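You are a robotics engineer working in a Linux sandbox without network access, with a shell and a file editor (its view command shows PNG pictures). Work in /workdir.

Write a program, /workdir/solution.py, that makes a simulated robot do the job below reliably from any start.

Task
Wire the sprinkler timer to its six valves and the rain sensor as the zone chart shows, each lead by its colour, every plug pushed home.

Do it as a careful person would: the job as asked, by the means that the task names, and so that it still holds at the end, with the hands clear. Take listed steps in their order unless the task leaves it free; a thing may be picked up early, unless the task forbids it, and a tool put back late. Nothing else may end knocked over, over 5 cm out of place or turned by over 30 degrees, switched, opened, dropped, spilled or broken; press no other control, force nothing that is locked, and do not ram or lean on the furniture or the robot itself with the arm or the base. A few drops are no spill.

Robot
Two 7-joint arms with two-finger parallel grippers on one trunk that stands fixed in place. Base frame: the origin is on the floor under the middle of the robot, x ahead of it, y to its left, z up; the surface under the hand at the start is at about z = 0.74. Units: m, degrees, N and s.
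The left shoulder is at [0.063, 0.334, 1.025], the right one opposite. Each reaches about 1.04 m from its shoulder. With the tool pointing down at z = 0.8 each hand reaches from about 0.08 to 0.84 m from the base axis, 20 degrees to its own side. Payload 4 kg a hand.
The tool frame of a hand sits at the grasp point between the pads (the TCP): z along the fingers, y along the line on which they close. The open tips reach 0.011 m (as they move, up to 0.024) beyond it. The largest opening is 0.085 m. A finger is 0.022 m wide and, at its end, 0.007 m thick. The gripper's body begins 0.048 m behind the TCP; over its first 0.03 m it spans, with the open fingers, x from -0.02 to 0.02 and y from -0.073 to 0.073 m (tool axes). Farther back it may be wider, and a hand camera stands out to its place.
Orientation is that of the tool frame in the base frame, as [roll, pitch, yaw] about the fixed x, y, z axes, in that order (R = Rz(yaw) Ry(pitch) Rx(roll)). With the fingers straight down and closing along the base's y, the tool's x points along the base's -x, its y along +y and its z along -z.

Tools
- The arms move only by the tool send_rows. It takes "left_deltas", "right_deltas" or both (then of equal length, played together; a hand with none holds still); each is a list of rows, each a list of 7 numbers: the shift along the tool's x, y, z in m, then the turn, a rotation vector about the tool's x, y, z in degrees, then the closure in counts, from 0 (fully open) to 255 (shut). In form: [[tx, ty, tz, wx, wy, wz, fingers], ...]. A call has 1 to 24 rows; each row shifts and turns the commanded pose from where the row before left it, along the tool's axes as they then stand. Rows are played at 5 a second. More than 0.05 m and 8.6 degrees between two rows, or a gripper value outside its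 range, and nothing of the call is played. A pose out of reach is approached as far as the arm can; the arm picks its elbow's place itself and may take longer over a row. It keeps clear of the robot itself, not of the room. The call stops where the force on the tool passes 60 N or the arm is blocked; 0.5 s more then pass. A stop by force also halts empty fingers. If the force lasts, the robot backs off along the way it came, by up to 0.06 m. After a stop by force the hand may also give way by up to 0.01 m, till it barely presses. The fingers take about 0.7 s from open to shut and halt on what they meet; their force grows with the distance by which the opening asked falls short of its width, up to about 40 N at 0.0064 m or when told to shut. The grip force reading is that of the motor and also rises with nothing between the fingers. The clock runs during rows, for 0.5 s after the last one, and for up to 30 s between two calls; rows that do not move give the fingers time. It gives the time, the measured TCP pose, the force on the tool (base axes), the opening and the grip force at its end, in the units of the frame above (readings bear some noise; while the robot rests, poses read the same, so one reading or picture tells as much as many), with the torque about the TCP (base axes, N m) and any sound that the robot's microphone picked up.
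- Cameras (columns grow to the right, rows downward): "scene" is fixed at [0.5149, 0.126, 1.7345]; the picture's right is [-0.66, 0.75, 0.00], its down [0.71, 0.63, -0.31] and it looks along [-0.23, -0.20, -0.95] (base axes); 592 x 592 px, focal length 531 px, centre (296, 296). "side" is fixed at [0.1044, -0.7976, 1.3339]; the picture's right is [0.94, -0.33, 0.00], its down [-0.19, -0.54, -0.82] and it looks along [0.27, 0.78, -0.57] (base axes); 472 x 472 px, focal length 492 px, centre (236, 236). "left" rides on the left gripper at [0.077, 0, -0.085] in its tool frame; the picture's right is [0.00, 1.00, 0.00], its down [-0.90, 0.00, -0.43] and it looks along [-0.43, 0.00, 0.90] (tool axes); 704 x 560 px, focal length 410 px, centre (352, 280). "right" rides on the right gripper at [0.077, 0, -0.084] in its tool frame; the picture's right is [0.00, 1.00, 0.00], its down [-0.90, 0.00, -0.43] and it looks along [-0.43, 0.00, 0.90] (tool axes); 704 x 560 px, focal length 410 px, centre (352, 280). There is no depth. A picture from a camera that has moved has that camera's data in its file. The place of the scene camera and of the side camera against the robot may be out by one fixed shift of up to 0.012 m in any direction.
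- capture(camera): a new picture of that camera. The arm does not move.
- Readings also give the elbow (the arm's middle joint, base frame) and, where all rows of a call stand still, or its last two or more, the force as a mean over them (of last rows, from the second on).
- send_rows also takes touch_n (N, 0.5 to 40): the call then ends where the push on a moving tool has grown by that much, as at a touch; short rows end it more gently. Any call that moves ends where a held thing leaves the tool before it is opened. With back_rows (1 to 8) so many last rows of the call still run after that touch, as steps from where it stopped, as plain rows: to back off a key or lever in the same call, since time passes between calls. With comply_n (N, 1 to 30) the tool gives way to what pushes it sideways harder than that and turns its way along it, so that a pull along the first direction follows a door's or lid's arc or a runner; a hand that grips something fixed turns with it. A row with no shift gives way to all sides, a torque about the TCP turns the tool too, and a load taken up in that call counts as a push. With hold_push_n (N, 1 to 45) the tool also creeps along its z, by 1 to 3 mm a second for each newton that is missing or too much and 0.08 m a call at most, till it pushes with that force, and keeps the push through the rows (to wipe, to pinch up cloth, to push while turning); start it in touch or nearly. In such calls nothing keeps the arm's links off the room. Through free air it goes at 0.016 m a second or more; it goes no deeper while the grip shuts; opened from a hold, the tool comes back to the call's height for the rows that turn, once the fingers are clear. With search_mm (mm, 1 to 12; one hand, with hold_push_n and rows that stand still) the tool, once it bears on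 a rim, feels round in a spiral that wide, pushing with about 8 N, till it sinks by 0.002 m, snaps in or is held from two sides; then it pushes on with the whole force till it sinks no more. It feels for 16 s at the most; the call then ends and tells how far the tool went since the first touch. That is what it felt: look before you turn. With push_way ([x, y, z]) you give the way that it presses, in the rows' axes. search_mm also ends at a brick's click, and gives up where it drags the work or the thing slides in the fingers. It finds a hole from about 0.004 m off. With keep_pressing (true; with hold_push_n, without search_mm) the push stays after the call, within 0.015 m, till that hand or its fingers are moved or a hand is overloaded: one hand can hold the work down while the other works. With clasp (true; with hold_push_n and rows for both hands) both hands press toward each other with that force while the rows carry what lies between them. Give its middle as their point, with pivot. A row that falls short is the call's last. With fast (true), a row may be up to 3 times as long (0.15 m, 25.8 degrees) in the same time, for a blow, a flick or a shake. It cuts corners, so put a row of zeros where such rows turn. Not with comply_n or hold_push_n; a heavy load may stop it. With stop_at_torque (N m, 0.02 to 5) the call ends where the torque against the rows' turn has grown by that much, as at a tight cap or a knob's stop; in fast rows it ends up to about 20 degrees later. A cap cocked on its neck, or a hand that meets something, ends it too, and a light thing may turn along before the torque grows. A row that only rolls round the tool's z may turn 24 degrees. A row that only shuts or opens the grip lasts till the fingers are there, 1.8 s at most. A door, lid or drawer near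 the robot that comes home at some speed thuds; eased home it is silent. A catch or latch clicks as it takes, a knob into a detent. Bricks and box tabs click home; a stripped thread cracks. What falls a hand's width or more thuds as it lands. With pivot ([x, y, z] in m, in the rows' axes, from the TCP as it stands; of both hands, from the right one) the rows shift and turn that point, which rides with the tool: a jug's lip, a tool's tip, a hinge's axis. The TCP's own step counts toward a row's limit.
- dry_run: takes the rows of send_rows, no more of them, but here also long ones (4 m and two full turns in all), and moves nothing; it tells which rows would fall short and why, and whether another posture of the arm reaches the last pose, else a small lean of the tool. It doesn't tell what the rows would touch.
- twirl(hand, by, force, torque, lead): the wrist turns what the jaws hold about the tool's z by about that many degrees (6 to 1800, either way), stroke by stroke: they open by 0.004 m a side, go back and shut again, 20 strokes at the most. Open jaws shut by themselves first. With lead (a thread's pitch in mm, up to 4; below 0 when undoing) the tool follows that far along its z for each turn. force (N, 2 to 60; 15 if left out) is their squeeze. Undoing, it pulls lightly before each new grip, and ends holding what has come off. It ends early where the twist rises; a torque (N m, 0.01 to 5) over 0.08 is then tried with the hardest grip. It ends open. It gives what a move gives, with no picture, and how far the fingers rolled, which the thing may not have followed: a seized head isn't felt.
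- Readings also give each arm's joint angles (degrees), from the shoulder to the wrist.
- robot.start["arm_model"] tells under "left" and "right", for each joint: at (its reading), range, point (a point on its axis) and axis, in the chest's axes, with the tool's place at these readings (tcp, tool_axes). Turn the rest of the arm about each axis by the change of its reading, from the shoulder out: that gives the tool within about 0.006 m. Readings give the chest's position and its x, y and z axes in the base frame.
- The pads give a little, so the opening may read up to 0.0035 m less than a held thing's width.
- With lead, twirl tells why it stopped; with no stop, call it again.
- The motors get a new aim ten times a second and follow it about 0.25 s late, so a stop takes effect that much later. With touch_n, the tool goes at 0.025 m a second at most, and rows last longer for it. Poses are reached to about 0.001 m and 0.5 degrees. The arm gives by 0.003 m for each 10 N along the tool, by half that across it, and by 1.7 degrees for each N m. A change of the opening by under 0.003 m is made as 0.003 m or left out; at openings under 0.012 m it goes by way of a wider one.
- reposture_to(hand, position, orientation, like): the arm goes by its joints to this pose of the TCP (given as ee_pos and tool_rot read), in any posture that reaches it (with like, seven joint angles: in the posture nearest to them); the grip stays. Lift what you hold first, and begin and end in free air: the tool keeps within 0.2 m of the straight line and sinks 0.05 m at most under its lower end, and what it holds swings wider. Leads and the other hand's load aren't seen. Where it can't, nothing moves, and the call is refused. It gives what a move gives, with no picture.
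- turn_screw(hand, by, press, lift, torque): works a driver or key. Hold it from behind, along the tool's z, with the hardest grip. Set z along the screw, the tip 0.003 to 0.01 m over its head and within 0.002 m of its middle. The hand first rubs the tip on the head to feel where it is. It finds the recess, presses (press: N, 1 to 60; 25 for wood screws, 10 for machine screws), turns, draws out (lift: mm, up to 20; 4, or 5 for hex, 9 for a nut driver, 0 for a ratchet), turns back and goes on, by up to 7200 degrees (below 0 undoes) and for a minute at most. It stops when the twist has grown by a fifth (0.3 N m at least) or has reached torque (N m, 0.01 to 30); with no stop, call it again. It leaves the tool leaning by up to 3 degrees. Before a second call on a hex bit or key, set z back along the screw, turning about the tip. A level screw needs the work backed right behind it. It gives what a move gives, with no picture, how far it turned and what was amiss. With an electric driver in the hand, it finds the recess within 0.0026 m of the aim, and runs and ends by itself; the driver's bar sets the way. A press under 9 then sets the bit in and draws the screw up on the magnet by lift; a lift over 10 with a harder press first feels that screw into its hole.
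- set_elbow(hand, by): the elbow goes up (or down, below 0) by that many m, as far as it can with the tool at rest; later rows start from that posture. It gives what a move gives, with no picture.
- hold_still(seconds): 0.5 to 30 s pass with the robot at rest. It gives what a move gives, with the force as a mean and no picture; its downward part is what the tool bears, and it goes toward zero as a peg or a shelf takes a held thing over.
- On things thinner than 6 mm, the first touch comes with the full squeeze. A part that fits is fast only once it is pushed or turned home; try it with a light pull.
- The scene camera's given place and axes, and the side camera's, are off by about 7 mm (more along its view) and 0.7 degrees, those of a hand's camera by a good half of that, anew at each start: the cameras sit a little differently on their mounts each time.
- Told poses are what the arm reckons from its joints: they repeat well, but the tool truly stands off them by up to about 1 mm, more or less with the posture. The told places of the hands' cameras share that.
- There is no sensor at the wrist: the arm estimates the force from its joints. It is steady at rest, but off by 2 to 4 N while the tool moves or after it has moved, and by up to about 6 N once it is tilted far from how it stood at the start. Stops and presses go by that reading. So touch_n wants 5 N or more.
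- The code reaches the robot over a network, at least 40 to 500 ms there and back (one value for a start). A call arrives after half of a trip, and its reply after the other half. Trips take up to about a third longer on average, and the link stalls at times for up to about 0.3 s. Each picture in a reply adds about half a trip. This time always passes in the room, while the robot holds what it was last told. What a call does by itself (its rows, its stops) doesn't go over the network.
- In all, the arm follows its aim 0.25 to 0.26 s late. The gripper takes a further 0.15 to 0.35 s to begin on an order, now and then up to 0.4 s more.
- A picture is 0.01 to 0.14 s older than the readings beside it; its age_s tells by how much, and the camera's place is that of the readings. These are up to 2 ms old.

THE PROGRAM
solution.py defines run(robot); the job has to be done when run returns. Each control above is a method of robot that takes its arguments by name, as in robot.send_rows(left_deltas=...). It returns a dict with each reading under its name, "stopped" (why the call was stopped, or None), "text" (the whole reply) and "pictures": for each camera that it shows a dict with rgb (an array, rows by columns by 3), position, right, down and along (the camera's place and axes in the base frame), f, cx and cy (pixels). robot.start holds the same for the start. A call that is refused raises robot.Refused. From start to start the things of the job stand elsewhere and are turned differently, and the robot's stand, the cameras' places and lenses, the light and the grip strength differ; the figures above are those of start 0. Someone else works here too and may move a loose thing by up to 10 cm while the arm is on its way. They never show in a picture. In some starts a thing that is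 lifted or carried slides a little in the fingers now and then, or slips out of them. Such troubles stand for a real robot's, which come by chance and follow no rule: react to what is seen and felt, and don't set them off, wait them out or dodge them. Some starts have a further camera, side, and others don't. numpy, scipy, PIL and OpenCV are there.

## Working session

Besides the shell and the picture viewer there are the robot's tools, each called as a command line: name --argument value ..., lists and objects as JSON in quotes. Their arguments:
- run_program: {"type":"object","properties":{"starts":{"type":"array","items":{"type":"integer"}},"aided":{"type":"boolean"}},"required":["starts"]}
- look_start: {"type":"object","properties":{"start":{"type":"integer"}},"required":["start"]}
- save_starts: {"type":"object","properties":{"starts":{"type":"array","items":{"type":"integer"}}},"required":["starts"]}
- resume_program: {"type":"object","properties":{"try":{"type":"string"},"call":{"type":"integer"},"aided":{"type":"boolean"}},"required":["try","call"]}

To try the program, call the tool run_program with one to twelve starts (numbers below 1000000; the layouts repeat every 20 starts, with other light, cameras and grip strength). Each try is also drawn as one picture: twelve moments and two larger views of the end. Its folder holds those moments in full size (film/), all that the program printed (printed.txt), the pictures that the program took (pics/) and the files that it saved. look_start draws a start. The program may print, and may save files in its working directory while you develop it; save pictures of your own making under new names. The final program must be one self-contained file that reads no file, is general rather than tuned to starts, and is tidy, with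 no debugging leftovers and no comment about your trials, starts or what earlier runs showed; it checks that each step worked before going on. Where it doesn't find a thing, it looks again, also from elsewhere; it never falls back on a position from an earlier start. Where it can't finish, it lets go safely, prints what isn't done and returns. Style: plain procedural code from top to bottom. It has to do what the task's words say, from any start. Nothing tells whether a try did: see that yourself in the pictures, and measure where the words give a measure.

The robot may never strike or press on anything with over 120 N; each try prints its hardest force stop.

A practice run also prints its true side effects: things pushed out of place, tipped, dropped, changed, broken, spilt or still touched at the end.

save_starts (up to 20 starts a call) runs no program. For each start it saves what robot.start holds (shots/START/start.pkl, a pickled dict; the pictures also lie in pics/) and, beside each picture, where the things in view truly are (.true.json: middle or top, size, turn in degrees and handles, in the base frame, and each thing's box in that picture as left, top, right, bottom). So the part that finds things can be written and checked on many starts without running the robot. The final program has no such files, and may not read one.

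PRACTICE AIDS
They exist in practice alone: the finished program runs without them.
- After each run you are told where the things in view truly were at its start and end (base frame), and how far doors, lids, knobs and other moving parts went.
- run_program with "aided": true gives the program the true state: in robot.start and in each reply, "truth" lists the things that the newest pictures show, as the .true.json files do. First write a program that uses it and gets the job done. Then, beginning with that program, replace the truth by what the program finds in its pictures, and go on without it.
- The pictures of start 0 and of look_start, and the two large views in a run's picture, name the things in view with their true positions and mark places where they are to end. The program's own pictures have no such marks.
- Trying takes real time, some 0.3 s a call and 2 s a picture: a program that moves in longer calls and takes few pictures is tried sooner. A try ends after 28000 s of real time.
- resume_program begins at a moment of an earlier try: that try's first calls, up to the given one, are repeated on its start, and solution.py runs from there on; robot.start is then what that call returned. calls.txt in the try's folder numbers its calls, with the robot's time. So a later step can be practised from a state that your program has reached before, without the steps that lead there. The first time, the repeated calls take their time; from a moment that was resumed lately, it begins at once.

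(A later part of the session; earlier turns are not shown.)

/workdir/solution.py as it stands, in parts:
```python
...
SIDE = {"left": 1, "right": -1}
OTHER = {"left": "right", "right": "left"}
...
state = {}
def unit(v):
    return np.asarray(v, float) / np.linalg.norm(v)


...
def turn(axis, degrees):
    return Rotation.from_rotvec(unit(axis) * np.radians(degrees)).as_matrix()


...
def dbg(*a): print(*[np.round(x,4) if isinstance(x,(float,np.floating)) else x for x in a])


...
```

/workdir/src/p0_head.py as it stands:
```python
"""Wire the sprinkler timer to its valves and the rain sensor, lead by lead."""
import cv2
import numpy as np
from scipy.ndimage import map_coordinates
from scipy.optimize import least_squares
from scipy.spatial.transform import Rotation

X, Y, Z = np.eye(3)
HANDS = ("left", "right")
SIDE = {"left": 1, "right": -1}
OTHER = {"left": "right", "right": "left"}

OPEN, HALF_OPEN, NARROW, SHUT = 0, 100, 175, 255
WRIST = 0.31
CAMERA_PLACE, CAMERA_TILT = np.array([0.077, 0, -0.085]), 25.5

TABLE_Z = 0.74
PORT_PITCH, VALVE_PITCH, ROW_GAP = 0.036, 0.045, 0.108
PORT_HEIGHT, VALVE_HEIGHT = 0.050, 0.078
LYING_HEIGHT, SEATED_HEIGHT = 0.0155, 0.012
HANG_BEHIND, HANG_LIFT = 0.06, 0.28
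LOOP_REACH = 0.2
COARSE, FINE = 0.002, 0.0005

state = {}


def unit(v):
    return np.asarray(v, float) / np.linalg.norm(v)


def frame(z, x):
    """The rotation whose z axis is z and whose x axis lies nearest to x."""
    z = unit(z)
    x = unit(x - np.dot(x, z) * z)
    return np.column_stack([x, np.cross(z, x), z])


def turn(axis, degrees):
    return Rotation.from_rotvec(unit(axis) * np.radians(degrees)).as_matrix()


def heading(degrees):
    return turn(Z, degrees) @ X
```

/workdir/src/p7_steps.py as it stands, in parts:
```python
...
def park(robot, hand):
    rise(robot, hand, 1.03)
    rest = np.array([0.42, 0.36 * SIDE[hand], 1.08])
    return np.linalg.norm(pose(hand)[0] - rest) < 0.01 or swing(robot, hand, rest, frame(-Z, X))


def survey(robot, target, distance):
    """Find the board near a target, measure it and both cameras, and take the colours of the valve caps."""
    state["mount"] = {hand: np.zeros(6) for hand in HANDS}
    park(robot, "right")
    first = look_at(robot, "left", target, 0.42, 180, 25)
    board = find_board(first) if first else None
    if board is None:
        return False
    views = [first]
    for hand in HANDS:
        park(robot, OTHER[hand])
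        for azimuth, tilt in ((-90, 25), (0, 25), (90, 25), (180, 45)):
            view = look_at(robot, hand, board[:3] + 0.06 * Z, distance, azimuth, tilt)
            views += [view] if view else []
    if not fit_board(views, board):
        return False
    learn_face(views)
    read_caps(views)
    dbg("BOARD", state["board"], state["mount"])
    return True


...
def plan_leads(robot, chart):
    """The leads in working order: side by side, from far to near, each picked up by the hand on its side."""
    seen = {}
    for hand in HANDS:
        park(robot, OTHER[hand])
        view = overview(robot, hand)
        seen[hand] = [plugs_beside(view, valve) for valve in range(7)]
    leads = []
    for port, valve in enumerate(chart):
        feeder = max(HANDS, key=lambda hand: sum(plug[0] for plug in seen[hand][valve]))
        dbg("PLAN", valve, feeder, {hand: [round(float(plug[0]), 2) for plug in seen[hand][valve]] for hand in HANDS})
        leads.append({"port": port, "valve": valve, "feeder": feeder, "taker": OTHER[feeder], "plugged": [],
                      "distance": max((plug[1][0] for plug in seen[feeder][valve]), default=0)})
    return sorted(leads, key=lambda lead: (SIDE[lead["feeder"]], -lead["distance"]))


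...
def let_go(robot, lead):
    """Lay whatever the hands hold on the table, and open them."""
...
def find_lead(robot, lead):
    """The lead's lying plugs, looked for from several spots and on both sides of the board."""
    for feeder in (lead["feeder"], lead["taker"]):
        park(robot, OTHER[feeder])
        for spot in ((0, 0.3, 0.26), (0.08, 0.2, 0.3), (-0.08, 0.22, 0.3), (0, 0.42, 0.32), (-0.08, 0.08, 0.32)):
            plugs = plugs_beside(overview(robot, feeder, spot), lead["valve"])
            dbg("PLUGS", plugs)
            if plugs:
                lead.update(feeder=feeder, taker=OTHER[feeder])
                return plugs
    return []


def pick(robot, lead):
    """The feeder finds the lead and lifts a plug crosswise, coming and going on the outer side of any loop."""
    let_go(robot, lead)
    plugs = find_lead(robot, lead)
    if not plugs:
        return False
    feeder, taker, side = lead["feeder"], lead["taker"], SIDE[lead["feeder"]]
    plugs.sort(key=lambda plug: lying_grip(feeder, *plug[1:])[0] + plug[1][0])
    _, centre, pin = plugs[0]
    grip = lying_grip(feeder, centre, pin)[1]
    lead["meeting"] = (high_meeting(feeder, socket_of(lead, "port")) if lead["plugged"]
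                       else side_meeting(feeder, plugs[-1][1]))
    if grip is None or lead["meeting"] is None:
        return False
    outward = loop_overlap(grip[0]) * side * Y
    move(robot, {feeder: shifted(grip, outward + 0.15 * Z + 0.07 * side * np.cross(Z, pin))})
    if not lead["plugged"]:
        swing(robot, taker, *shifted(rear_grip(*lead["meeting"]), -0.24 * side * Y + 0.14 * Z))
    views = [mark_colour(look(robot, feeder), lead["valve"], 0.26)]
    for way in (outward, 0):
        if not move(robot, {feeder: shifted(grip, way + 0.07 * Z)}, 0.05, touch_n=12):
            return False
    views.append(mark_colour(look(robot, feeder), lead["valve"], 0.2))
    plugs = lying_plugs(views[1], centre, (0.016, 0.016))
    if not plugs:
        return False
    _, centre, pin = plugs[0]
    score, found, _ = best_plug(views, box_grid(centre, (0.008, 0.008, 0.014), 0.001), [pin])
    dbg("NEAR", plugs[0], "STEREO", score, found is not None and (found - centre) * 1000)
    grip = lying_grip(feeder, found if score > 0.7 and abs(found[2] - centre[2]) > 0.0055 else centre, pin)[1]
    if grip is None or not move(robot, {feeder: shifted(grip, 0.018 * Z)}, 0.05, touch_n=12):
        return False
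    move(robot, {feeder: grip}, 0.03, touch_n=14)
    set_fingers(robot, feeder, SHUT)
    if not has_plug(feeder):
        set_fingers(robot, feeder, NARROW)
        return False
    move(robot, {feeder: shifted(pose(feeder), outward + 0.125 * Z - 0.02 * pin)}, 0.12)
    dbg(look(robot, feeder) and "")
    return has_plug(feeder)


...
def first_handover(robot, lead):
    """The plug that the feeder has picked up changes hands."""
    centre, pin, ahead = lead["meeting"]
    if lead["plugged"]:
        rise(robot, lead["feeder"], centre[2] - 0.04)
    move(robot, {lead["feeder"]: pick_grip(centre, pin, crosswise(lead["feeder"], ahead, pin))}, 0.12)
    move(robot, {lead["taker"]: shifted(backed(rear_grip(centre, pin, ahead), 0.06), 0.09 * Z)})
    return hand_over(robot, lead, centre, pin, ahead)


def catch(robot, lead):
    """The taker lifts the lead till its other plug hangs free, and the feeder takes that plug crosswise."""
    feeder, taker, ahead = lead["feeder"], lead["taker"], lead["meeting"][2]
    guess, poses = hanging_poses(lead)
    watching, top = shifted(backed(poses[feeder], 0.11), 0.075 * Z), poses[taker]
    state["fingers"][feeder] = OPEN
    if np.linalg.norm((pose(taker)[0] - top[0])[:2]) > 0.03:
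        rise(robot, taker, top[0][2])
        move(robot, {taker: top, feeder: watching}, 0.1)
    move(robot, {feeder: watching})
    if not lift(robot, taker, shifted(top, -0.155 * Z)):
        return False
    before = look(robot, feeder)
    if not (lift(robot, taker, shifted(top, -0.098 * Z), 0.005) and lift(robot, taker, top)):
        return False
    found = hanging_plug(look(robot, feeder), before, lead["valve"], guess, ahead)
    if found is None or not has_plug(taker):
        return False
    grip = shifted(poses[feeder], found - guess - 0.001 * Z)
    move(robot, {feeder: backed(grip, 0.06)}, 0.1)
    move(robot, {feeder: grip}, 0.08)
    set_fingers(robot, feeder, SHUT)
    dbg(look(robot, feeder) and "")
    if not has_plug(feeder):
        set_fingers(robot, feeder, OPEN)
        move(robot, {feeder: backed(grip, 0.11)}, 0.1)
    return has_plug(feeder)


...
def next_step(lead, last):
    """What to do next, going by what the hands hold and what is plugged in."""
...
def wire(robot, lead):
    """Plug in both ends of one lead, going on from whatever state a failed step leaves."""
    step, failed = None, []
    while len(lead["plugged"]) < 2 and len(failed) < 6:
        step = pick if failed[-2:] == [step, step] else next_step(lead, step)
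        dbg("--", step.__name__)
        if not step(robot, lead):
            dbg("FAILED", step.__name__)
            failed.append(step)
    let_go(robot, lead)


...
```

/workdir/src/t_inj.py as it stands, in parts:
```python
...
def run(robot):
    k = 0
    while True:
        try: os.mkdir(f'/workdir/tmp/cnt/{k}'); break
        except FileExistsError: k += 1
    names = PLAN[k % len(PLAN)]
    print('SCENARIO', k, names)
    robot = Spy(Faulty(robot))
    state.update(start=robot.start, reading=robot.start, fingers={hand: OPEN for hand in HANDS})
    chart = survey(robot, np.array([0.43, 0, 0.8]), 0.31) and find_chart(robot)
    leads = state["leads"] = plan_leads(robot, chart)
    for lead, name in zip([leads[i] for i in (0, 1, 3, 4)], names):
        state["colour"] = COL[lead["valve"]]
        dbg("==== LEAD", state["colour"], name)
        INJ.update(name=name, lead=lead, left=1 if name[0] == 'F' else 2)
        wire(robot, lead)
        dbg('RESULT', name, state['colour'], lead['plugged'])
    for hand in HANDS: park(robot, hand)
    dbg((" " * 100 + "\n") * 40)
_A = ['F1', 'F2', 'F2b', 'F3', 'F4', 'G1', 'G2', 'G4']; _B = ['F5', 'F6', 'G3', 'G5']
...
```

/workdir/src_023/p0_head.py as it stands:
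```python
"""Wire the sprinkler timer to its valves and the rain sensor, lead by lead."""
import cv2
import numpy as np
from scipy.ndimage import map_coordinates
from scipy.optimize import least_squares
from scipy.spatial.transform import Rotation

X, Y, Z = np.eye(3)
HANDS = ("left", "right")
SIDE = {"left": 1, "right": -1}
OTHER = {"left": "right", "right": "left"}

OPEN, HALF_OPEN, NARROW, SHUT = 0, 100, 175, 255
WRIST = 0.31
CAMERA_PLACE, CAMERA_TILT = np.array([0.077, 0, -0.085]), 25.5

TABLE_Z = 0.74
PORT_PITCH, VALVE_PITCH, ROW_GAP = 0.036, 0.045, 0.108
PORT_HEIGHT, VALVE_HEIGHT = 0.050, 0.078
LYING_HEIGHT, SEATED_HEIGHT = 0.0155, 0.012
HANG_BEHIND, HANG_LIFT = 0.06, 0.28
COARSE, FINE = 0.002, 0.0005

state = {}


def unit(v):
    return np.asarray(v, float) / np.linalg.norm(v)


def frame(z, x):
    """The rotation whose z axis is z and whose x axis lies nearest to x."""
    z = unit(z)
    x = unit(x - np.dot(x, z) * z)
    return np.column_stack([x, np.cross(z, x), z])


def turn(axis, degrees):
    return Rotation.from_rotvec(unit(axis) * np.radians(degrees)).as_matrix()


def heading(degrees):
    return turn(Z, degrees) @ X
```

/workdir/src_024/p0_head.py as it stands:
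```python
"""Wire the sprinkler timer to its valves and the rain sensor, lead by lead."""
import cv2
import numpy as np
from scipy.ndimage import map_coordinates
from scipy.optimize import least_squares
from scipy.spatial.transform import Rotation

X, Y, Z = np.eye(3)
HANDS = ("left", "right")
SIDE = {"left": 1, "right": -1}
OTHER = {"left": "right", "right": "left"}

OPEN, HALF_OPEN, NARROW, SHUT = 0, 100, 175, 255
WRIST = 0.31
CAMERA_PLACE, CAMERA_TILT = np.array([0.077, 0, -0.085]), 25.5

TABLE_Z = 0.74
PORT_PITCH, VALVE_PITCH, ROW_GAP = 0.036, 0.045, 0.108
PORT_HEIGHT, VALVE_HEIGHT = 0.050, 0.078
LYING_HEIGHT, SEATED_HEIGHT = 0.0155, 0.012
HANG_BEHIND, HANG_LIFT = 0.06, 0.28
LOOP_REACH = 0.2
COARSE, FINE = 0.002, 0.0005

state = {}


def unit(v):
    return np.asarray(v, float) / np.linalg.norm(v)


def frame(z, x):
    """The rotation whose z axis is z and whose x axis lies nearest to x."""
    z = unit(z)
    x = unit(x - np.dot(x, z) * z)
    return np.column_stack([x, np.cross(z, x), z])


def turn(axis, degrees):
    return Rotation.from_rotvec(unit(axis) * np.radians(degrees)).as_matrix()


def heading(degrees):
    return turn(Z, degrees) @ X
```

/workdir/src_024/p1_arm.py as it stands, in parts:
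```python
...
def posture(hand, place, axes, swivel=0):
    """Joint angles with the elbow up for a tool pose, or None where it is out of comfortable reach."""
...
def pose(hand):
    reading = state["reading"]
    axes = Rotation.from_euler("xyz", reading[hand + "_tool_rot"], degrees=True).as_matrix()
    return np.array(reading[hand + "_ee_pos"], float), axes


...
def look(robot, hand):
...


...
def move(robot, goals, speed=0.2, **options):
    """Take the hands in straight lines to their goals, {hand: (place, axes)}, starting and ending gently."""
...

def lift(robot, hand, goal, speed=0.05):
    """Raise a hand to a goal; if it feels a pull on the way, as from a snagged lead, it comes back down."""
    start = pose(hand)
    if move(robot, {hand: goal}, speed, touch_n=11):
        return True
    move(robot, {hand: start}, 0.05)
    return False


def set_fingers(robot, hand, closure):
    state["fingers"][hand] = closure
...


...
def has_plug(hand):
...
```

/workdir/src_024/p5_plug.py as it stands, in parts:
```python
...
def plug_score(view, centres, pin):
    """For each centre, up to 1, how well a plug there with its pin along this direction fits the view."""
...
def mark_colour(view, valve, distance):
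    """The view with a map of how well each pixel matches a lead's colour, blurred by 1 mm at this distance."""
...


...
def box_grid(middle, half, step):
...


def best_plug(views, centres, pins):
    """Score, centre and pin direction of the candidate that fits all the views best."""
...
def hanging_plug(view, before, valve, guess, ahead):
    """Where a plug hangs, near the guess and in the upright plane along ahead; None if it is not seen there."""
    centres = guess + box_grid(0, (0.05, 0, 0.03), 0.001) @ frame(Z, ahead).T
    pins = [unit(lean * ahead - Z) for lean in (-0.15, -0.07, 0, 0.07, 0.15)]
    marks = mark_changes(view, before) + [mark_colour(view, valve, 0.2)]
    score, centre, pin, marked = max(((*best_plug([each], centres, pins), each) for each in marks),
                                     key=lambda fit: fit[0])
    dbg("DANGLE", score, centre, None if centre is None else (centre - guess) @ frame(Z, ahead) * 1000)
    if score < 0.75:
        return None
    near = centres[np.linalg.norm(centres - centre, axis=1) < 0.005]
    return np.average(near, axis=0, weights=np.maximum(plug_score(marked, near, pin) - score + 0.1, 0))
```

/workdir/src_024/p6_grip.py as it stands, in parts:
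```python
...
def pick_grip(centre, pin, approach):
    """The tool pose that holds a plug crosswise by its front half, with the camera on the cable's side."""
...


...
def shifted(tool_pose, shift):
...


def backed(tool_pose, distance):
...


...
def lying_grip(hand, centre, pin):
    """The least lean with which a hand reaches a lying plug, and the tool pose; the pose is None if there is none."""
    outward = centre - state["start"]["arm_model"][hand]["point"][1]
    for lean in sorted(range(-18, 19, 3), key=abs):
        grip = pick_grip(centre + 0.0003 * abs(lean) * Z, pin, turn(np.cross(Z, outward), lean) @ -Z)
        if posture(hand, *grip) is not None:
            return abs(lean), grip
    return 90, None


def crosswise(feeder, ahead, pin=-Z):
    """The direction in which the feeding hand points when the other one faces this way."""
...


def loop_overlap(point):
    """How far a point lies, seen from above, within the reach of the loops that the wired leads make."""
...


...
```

```bash
cd /workdir; python - <<'E'
def sub(f,a,b):
    s=open(f).read(); assert s.count(a)==1,(f,a,s.count(a)); open(f,'w').write(s.replace(a,b))
sub('src/p1_arm.py','''def lift(robot''','''def unwind(robot, hand, goal):
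    """Roll a hand about its own axis where the straight way to a goal would wind the wrist against its stop."""
    angles, (place, axes) = posture(hand, *goal), pose(hand)
    roll = 0 if angles is None else angles[6] - state["reading"][hand + "_joint angles"][6]
    if abs(roll) > 150:
        move(robot, {hand: (place, axes @ turn(Z, SIDE[hand] * roll / 2))})


def lift(robot''')
sub('src/p6_grip.py','''    for lean in sorted(range(-18, 19, 3), key=abs):
        grip = pick_grip(centre + 0.0003 * abs(lean) * Z, pin, turn(np.cross(Z, outward), lean) @ -Z)
        if posture(hand, *grip) is not None:
            return abs(lean), grip
''','''    for askew in (0, 12, -12):
        for lean in sorted(range(-18, 19, 3), key=abs):
            place, axes = pick_grip(centre + 0.0003 * abs(lean) * Z, pin, turn(np.cross(Z, outward), lean) @ -Z)
            grip = place, axes @ turn(Z, askew)
            if posture(hand, *grip) is not None:
                return abs(lean) + abs(askew), grip
''')
sub('src/p5_plug.py','''    return np.average(near, axis=0, weights=np.maximum(plug_score(marked, near, pin) - score + 0.1, 0))
''','''    return np.average(near, axis=0, weights=np.maximum(plug_score(marked, near, pin) - score + 0.1, 0))


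def stray_plug(views, valve, guess):
    """Where the plug of a bent lead hangs, anywhere round the guess, from two views; None if it is not seen."""
    leans = np.arange(-2, 3) * 0.35
    score, centre, pin = best_plug([mark_colour(view, valve, 0.2) for view in views],
                                   box_grid(guess, (0.09, 0.09, 0.05), 0.002),
                                   [unit([x, y, -1]) for x in leans for y in leans])
    dbg("STRAY", score, centre, pin)
    return centre if score > 0.7 else None
''')
f='src/p7_steps.py'
sub(f,'''    found = hanging_plug(look(robot, feeder), before, lead["valve"], guess, ahead)
    if found is None or not has_plug(taker):
''','''    view = look(robot, feeder)
    found = hanging_plug(view, before, lead["valve"], guess, ahead)
    if found is None:
        move(robot, {feeder: backed(poses[feeder], 0.13)}, 0.1)
        found = stray_plug([view, look(robot, feeder)], lead["valve"], guess)
    if found is None or not has_plug(taker):
''')
sub(f,'''    step, failed = None, []
    while len(lead["plugged"]) < 2 and len(failed) < 6:
        step = pick if failed[-2:] == [step, step] else next_step(lead, step)
        dbg("--", step.__name__)
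        if not step(robot, lead):
            dbg("FAILED", step.__name__)
            failed.append(step)
    let_go(robot, lead)
''','''    step, outcomes = None, []
    while len(lead["plugged"]) < 2 and len(outcomes) < 30 and sum(not worked for _, worked in outcomes) < 8:
        step = pick if outcomes[-2:] == [(step, False)] * 2 else next_step(lead, step)
        dbg("--", step.__name__)
        outcomes.append((step, bool(step(robot, lead))))
        if not outcomes[-1][1]: dbg("FAILED", step.__name__)  # dbg
    let_go(robot, lead)
''')
sub(f,'''"taker": OTHER[feeder], "plugged": [],
                      "distance"''','''"taker": OTHER[feeder], "plugged": [], "picks": 0,
                      "distance"''')
sub(f,'''    for feeder in (lead["feeder"], lead["taker"]):
        park(robot, OTHER[feeder])
        for spot in ((0, 0.3, 0.26), (0.08, 0.2, 0.3), (-0.08, 0.22, 0.3), (0, 0.42, 0.32), (-0.08, 0.08, 0.32)):
''','''    spots = [(0, 0.3, 0.26), (0.08, 0.2, 0.3), (-0.08, 0.22, 0.3), (0, 0.42, 0.32), (-0.08, 0.08, 0.32)]
    for feeder in (lead["feeder"], lead["taker"]):
        park(robot, OTHER[feeder])
        for spot in np.roll(spots, -(lead["picks"] // 2), axis=0):
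''')
sub(f,'''    plugs = find_lead(robot, lead)
    if not plugs:
        return False
    feeder, taker, side = lead["feeder"], lead["taker"], SIDE[lead["feeder"]]
    plugs.sort(key=lambda plug: lying_grip(feeder, *plug[1:])[0] + plug[1][0])
''','''    plugs = find_lead(robot, lead)
    lead["picks"] += 1
    if not plugs:
        return False
    feeder, taker, side = lead["feeder"], lead["taker"], SIDE[lead["feeder"]]
    plugs.sort(key=lambda plug: lying_grip(feeder, *plug[1:])[0] + plug[1][0], reverse=lead["picks"] % 2 == 0)
''')
sub(f,'''    outward = loop_overlap(grip[0]) * side * Y
''','''    outward = loop_overlap(grip[0]) * side * Y
    unwind(robot, feeder, grip)
''')
sub(f,'''    move(robot, {lead["feeder"]: pick_grip(centre, pin, crosswise(lead["feeder"], ahead, pin))}, 0.12)
''','''    offering = pick_grip(centre, pin, crosswise(lead["feeder"], ahead, pin))
    unwind(robot, lead["feeder"], offering)
    move(robot, {lead["feeder"]: offering}, 0.12)
''')
sub(f,'''    park(robot, OTHER[hand])
    move(robot, {hand: (above, axes)}, 0.1)
''','''    park(robot, OTHER[hand])
    unwind(robot, hand, (above, axes))
    move(robot, {hand: (above, axes)}, 0.1)
''')
E
cat > final.py <<'E'
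"""Build the tidy solution.py from src/ without the debugging lines."""
import ast,glob,re,sys
s=''.join(open(f).read() for f in sorted(glob.glob('/workdir/src/p[0-9]*.py')))
L=s.split('\n'); drop=set()
for n in ast.walk(ast.parse(s)):
    if isinstance(n,ast.Expr) and isinstance(n.value,ast.Call) and getattr(n.value.func,'id','')=='dbg':
        drop|=set(range(n.lineno-1,n.end_lineno))
s='\n'.join(l for i,l in enumerate(L) if i not in drop and not l.endswith('# dbg')).rstrip()+'\n'
assert 'dbg' not in s and 'Spy' not in s and 'COL[' not in s
t=ast.parse(s)
loads={n.id for n in ast.walk(t) if isinstance(n,ast.Name) and isinstance(n.ctx,ast.Load)}
for n in t.body:
    names=[n.name] if isinstance(n,ast.FunctionDef) else [x.id for x in ast.walk(n) if isinstance(x,ast.Name) and isinstance(x.ctx,ast.Store)] if isinstance(n,ast.Assign) else [a.asname or a.name for a in n.names] if isinstance(n,(ast.Import,ast.ImportFrom)) else []
    for x in names:
        if x not in loads and x!='run': print('unused',x)
    if isinstance(n,ast.FunctionDef):
        st={x.id for x in ast.walk(n) if isinstance(x,ast.Name) and isinstance(x.ctx,ast.Store)}|{a.arg for a in n.args.args}
        ld={x.id for x in ast.walk(n) if isinstance(x,ast.Name) and isinstance(x.ctx,ast.Load)}
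        for x in st-ld-{'_'}: print('unused local',n.name,x)
for i,l in enumerate(s.split('\n')):
    if len(l)>120: print('long',i+1,len(l))
open(sys.argv[1] if len(sys.argv)>1 else '/workdir/solution.py','w').write(s)
print(len(s.split('\n')),'lines')
E
python final.py tmp/final_try.py; ./mk.sh
```

```text
unused local stray_plug pin
1076 lines
```

```bash
cd /workdir; python - <<'E'
def sub(f,a,b):
    s=open(f).read(); assert s.count(a)==1,(f,a,s.count(a)); open(f,'w').write(s.replace(a,b))
f='src/p7_steps.py'
sub(f,'''    if grip is None or not move(robot, {feeder: shifted(grip, 0.018 * Z)}, 0.05, touch_n=12):
        return False
    move(robot, {feeder: grip}, 0.03, touch_n=14)
    set_fingers(robot, feeder, SHUT)
    if not has_plug(feeder):
        set_fingers(robot, feeder, NARROW)
        return False
    move(robot, {feeder: shifted(pose(feeder), outward''','''    if grip is None or not grasp(robot, feeder, grip):
        return False
    move(robot, {feeder: shifted(pose(feeder), outward''')
sub(f,'''def pick(robot, lead):''','''def grasp(robot, hand, grip):
    """Come down round a lying plug and shut on it; a finger that lands on another lead first brushes it aside."""
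    for _ in range(3):
        if not move(robot, {hand: shifted(grip, 0.018 * Z)}, 0.05, touch_n=12):
            return False
        set_fingers(robot, hand, NARROW)
        move(robot, {hand: grip}, 0.03, touch_n=14)
        if pose(hand)[0][2] < grip[0][2] + 0.008:
            break
        dbg("BRUSH")
        set_fingers(robot, hand, AJAR)
    set_fingers(robot, hand, SHUT)
    if not has_plug(hand):
        set_fingers(robot, hand, NARROW)
    return has_plug(hand)


def pick(robot, lead):''')
sub('src/p0_head.py','OPEN, HALF_OPEN, NARROW, SHUT = 0, 100, 175, 255','OPEN, HALF_OPEN, AJAR, NARROW, SHUT = 0, 100, 125, 175, 255')
sub('src/p5_plug.py','''    score, centre, pin = best_plug([mark_colour(view, valve, 0.2) for view in views],
                                   box_grid(guess, (0.09, 0.09, 0.05), 0.002),
                                   [unit([x, y, -1]) for x in leans for y in leans])
    dbg("STRAY", score, centre, pin)
''','''    score, centre, _ = best_plug([mark_colour(view, valve, 0.2) for view in views],
                                 box_grid(guess, (0.09, 0.09, 0.05), 0.002),
                                 [unit([x, y, -1]) for x in leans for y in leans])
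    dbg("STRAY", score, centre, _)
''')
E
python - <<'E'
import re,glob
# how far above the aim did the last descent of normal picks end?
out=[]
for d in glob.glob('/workdir/runs/02[34]_start*'):
    L=open(d+'/printed.txt').read().split('\n')
    for i,l in enumerate(L):
        if l.startswith('NEAR'):
            mv=[b for b in L[i:i+6] if b.startswith('  #') and ' w ' in b]
            z=[float(re.search(r'\[\S+ \S+ (\S+)\]',b).group(1)) for b in mv[:2]]
            out.append((round((z[1]-(z[0]-0.018))*1000,1), "['" in mv[1]))
out.sort(); print(len(out), out[:3], out[-8:])
E
```

```text
171 [(-1.7, False), (-1.7, False), (-1.5, False)] [(6.0, False), (6.0, False), (6.1, False), (6.1, False), (6.2, False), (6.3, False), (6.4, False), (7.6, False)]
```

```bash
cd /workdir; python - <<'E'
import re,glob
out=[]
for d in glob.glob('/workdir/runs/02[34]_start*'):
    L=open(d+'/printed.txt').read().split('\n')
    for i,l in enumerate(L):
        if l.startswith('NEAR'):
            mv=[b for b in L[i:i+6] if b.startswith('  #') and ' w ' in b]
            z=[float(re.search(r'\[\S+ \S+ (\S+)\]',b).group(1)) for b in mv[:2]]
            out.append((round((z[1]-(z[0]-0.018))*1000,1), d[-12:],l[-40:],mv))
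out.sort(); print([o[0] for o in out][::6])
for o in out[-3:]+out[-25:-24]:
    print(o[:3]); print('\n'.join(m[:150] for m in o[3]))
E
```

```text
[-1.7, -1.4, -0.7, -0.6, -0.5, -0.3, -0.2, -0.1, -0.1, 0.0, 0.1, 0.2, 0.3, 0.3, 0.4, 0.4, 0.5, 0.6, 0.7, 0.7, 0.8, 0.9, 1.0, 1.4, 1.6, 4.2, 4.7, 5.8, 6.3]
(6.3, '023_start114', '986,  0.    ])) STEREO 0.9873 [0. 0. 0.]')
  #166 332.0 send r [0.4128, -0.275, 0.791] [180, 0, -87] F [0.4, -0.3, 0.1] w 0.0264 q [8, 32, -1, 122, 0, 26, -96] 
  #167 333.8 send r [0.4159, -0.274, 0.7793] [-180, 0, -87] F [4.0, -0.7, 8.6] w 0.026 q [9, 33, 0, 123, 1, 23, -96] 
  #168 335.1 send r [0.4127, -0.2742, 0.7748] [-180, 0, -87] F [-1.1, -0.6, -0.4] w 0.0128 q [9, 34, 0, 123, 1, 23, -96] 
  #169 337.7 send r [0.4135, -0.2949, 0.9001] [-180, 0, -87] F [-0.8, 0.1, -1.0] w 0.0128 q [4, 18, -2, 116, 1, 46, -93] 
(6.4, '024_start124', '986,  0.    ])) STEREO 0.9835 [0. 0. 1.]')
  #600 1057.7 send l [0.3245, 0.2331, 0.7914] [180, 0, 87] F [1.0, -1.7, -0.3] w 0.0264 q [18, 27, -2, 136, 2, 17, -109] 
  #601 1059.7 send l [0.3245, 0.2321, 0.7798] [179, 0, 87] F [-0.1, -1.8, 2.0] w 0.0264 q [19, 29, -1, 137, 2, 14, -110] ["stopped in row 5 (left hand
  #602 1061.0 send l [0.3245, 0.2324, 0.7801] [180, 0, 87] F [1.0, -2.3, 4.6] w 0.0132 q [20, 29, -1, 137, 2, 14, -110] 
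  #603 1063.6 send l [0.3258, 0.311, 0.905] [180, 0, 87] F [1.1, -1.0, -0.8] w 0.0132 q [3, 7, -1, 130, 0, 43, -91] 
(7.6, '023_start114', ',  0.    ])) STEREO 0.9966 [ 0.  0. -1.]')
  #274 521.4 send r [0.3443, -0.2786, 0.7911] [180, 0, -87] F [-0.3, -0.8, 1.1] w 0.0264 q [8, 27, -2, 134, 3, 19, -100] 
  #275 523.4 send r [0.3454, -0.2768, 0.7807] [-180, 0, -87] F [0.1, -0.5, 0.7] w 0.0264 q [9, 29, -1, 136, 3, 15, -100] ["stopped in row 5 (right han
  #276 524.9 send r [0.3453, -0.2768, 0.7806] [-180, 0, -87] F [-0.2, -0.4, 0.8] w 0.0128 q [9, 29, -1, 135, 3, 15, -100] 
  #277 527.5 send r [0.3464, -0.2976, 0.9056] [-180, 0, -87] F [0.2, -0.1, 0.7] w 0.0128 q [4, 9, -2, 127, 0, 44, -94] 
(1.8, '023_start111', '9986, 0.    ])) STEREO 0.9956 [0. 0. 0.]')
  #276 511.0 send r [0.3911, -0.2483, 0.791] [180, 0, -93] F [-0.5, 0.5, 0.9] w 0.0262 q [14, 30, 0, 126, 0, 24, -106] 
  #277 512.7 send r [0.3911, -0.2492, 0.7748] [180, 0, -93] F [-1.1, 1.1, 0.7] w 0.0262 q [13, 33, 0, 126, 0, 21, -106] 
  #278 514.0 send r [0.3911, -0.2493, 0.7748] [180, 0, -93] F [-1.2, 1.0, 0.8] w 0.0129 q [13, 33, 0, 126, 0, 21, -106] 
  #279 516.5 send r [0.3903, -0.2693, 0.8995] [180, 0, -93] F [-0.5, 0.7, -1.8] w 0.0129 q [10, 16, 1, 119, -1, 45, -102] 
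```

```bash
cd /workdir; python - <<'E'
def sub(f,a,b):
    s=open(f).read(); assert s.count(a)==1,(f,a,s.count(a)); open(f,'w').write(s.replace(a,b))
f='src/p7_steps.py'
sub(f,'''    for _ in range(3):
        if not move(robot, {hand: shifted(grip, 0.018 * Z)}, 0.05, touch_n=12):
            return False
        set_fingers(robot, hand, NARROW)
        move(robot, {hand: grip}, 0.03, touch_n=14)
        if pose(hand)[0][2] < grip[0][2] + 0.008:
            break
        dbg("BRUSH")
        set_fingers(robot, hand, AJAR)
''','''    over = shifted(grip, 0.018 * Z)
    if not move(robot, {hand: over}, 0.05, touch_n=12):
        return False
    for _ in range(3):
        move(robot, {hand: grip}, 0.03, touch_n=14)
        if pose(hand)[0][2] < grip[0][2] + 0.0095:
            break
        dbg("BRUSH")
        set_fingers(robot, hand, AJAR)
        move(robot, {hand: over}, 0.05)
        set_fingers(robot, hand, NARROW)
''')
s=open('src/t_inj.py').read()
i=s.index("_A = [")
s=s[:i]+"""_A = ['F1', 'F2', 'F2b', 'F4', 'G1', 'F5', 'F6', 'G4']
PLAN = [[_A[k % 8], _A[(k + 3) % 8], _A[(k + 5) % 8]] for k in range(12)]
"""
s=s.replace("[leads[i] for i in (0, 1, 3, 4)]","[leads[i] for i in (0, 3, 5)]")
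open('src/t_inj.py','w').write(s)
E
python final.py tmp/final_try.py; ./mk.sh src/t_inj.py; rm -rf tmp/cnt; mkdir tmp/cnt; sed -n '/^def wire/,/^# ---/p' solution.py
```

```text
1089 lines
def wire(robot, lead):
    """Plug in both ends of one lead, going on from whatever state a failed step leaves."""
    step, outcomes = None, []
    while len(lead["plugged"]) < 2 and len(outcomes) < 30 and sum(not worked for _, worked in outcomes) < 8:
        step = pick if outcomes[-2:] == [(step, False)] * 2 else next_step(lead, step)
        dbg("--", step.__name__)
        outcomes.append((step, bool(step(robot, lead))))
        if not outcomes[-1][1]: dbg("FAILED", step.__name__)  # dbg
    let_go(robot, lead)


# ---------------------------------------------------------------- the job
```

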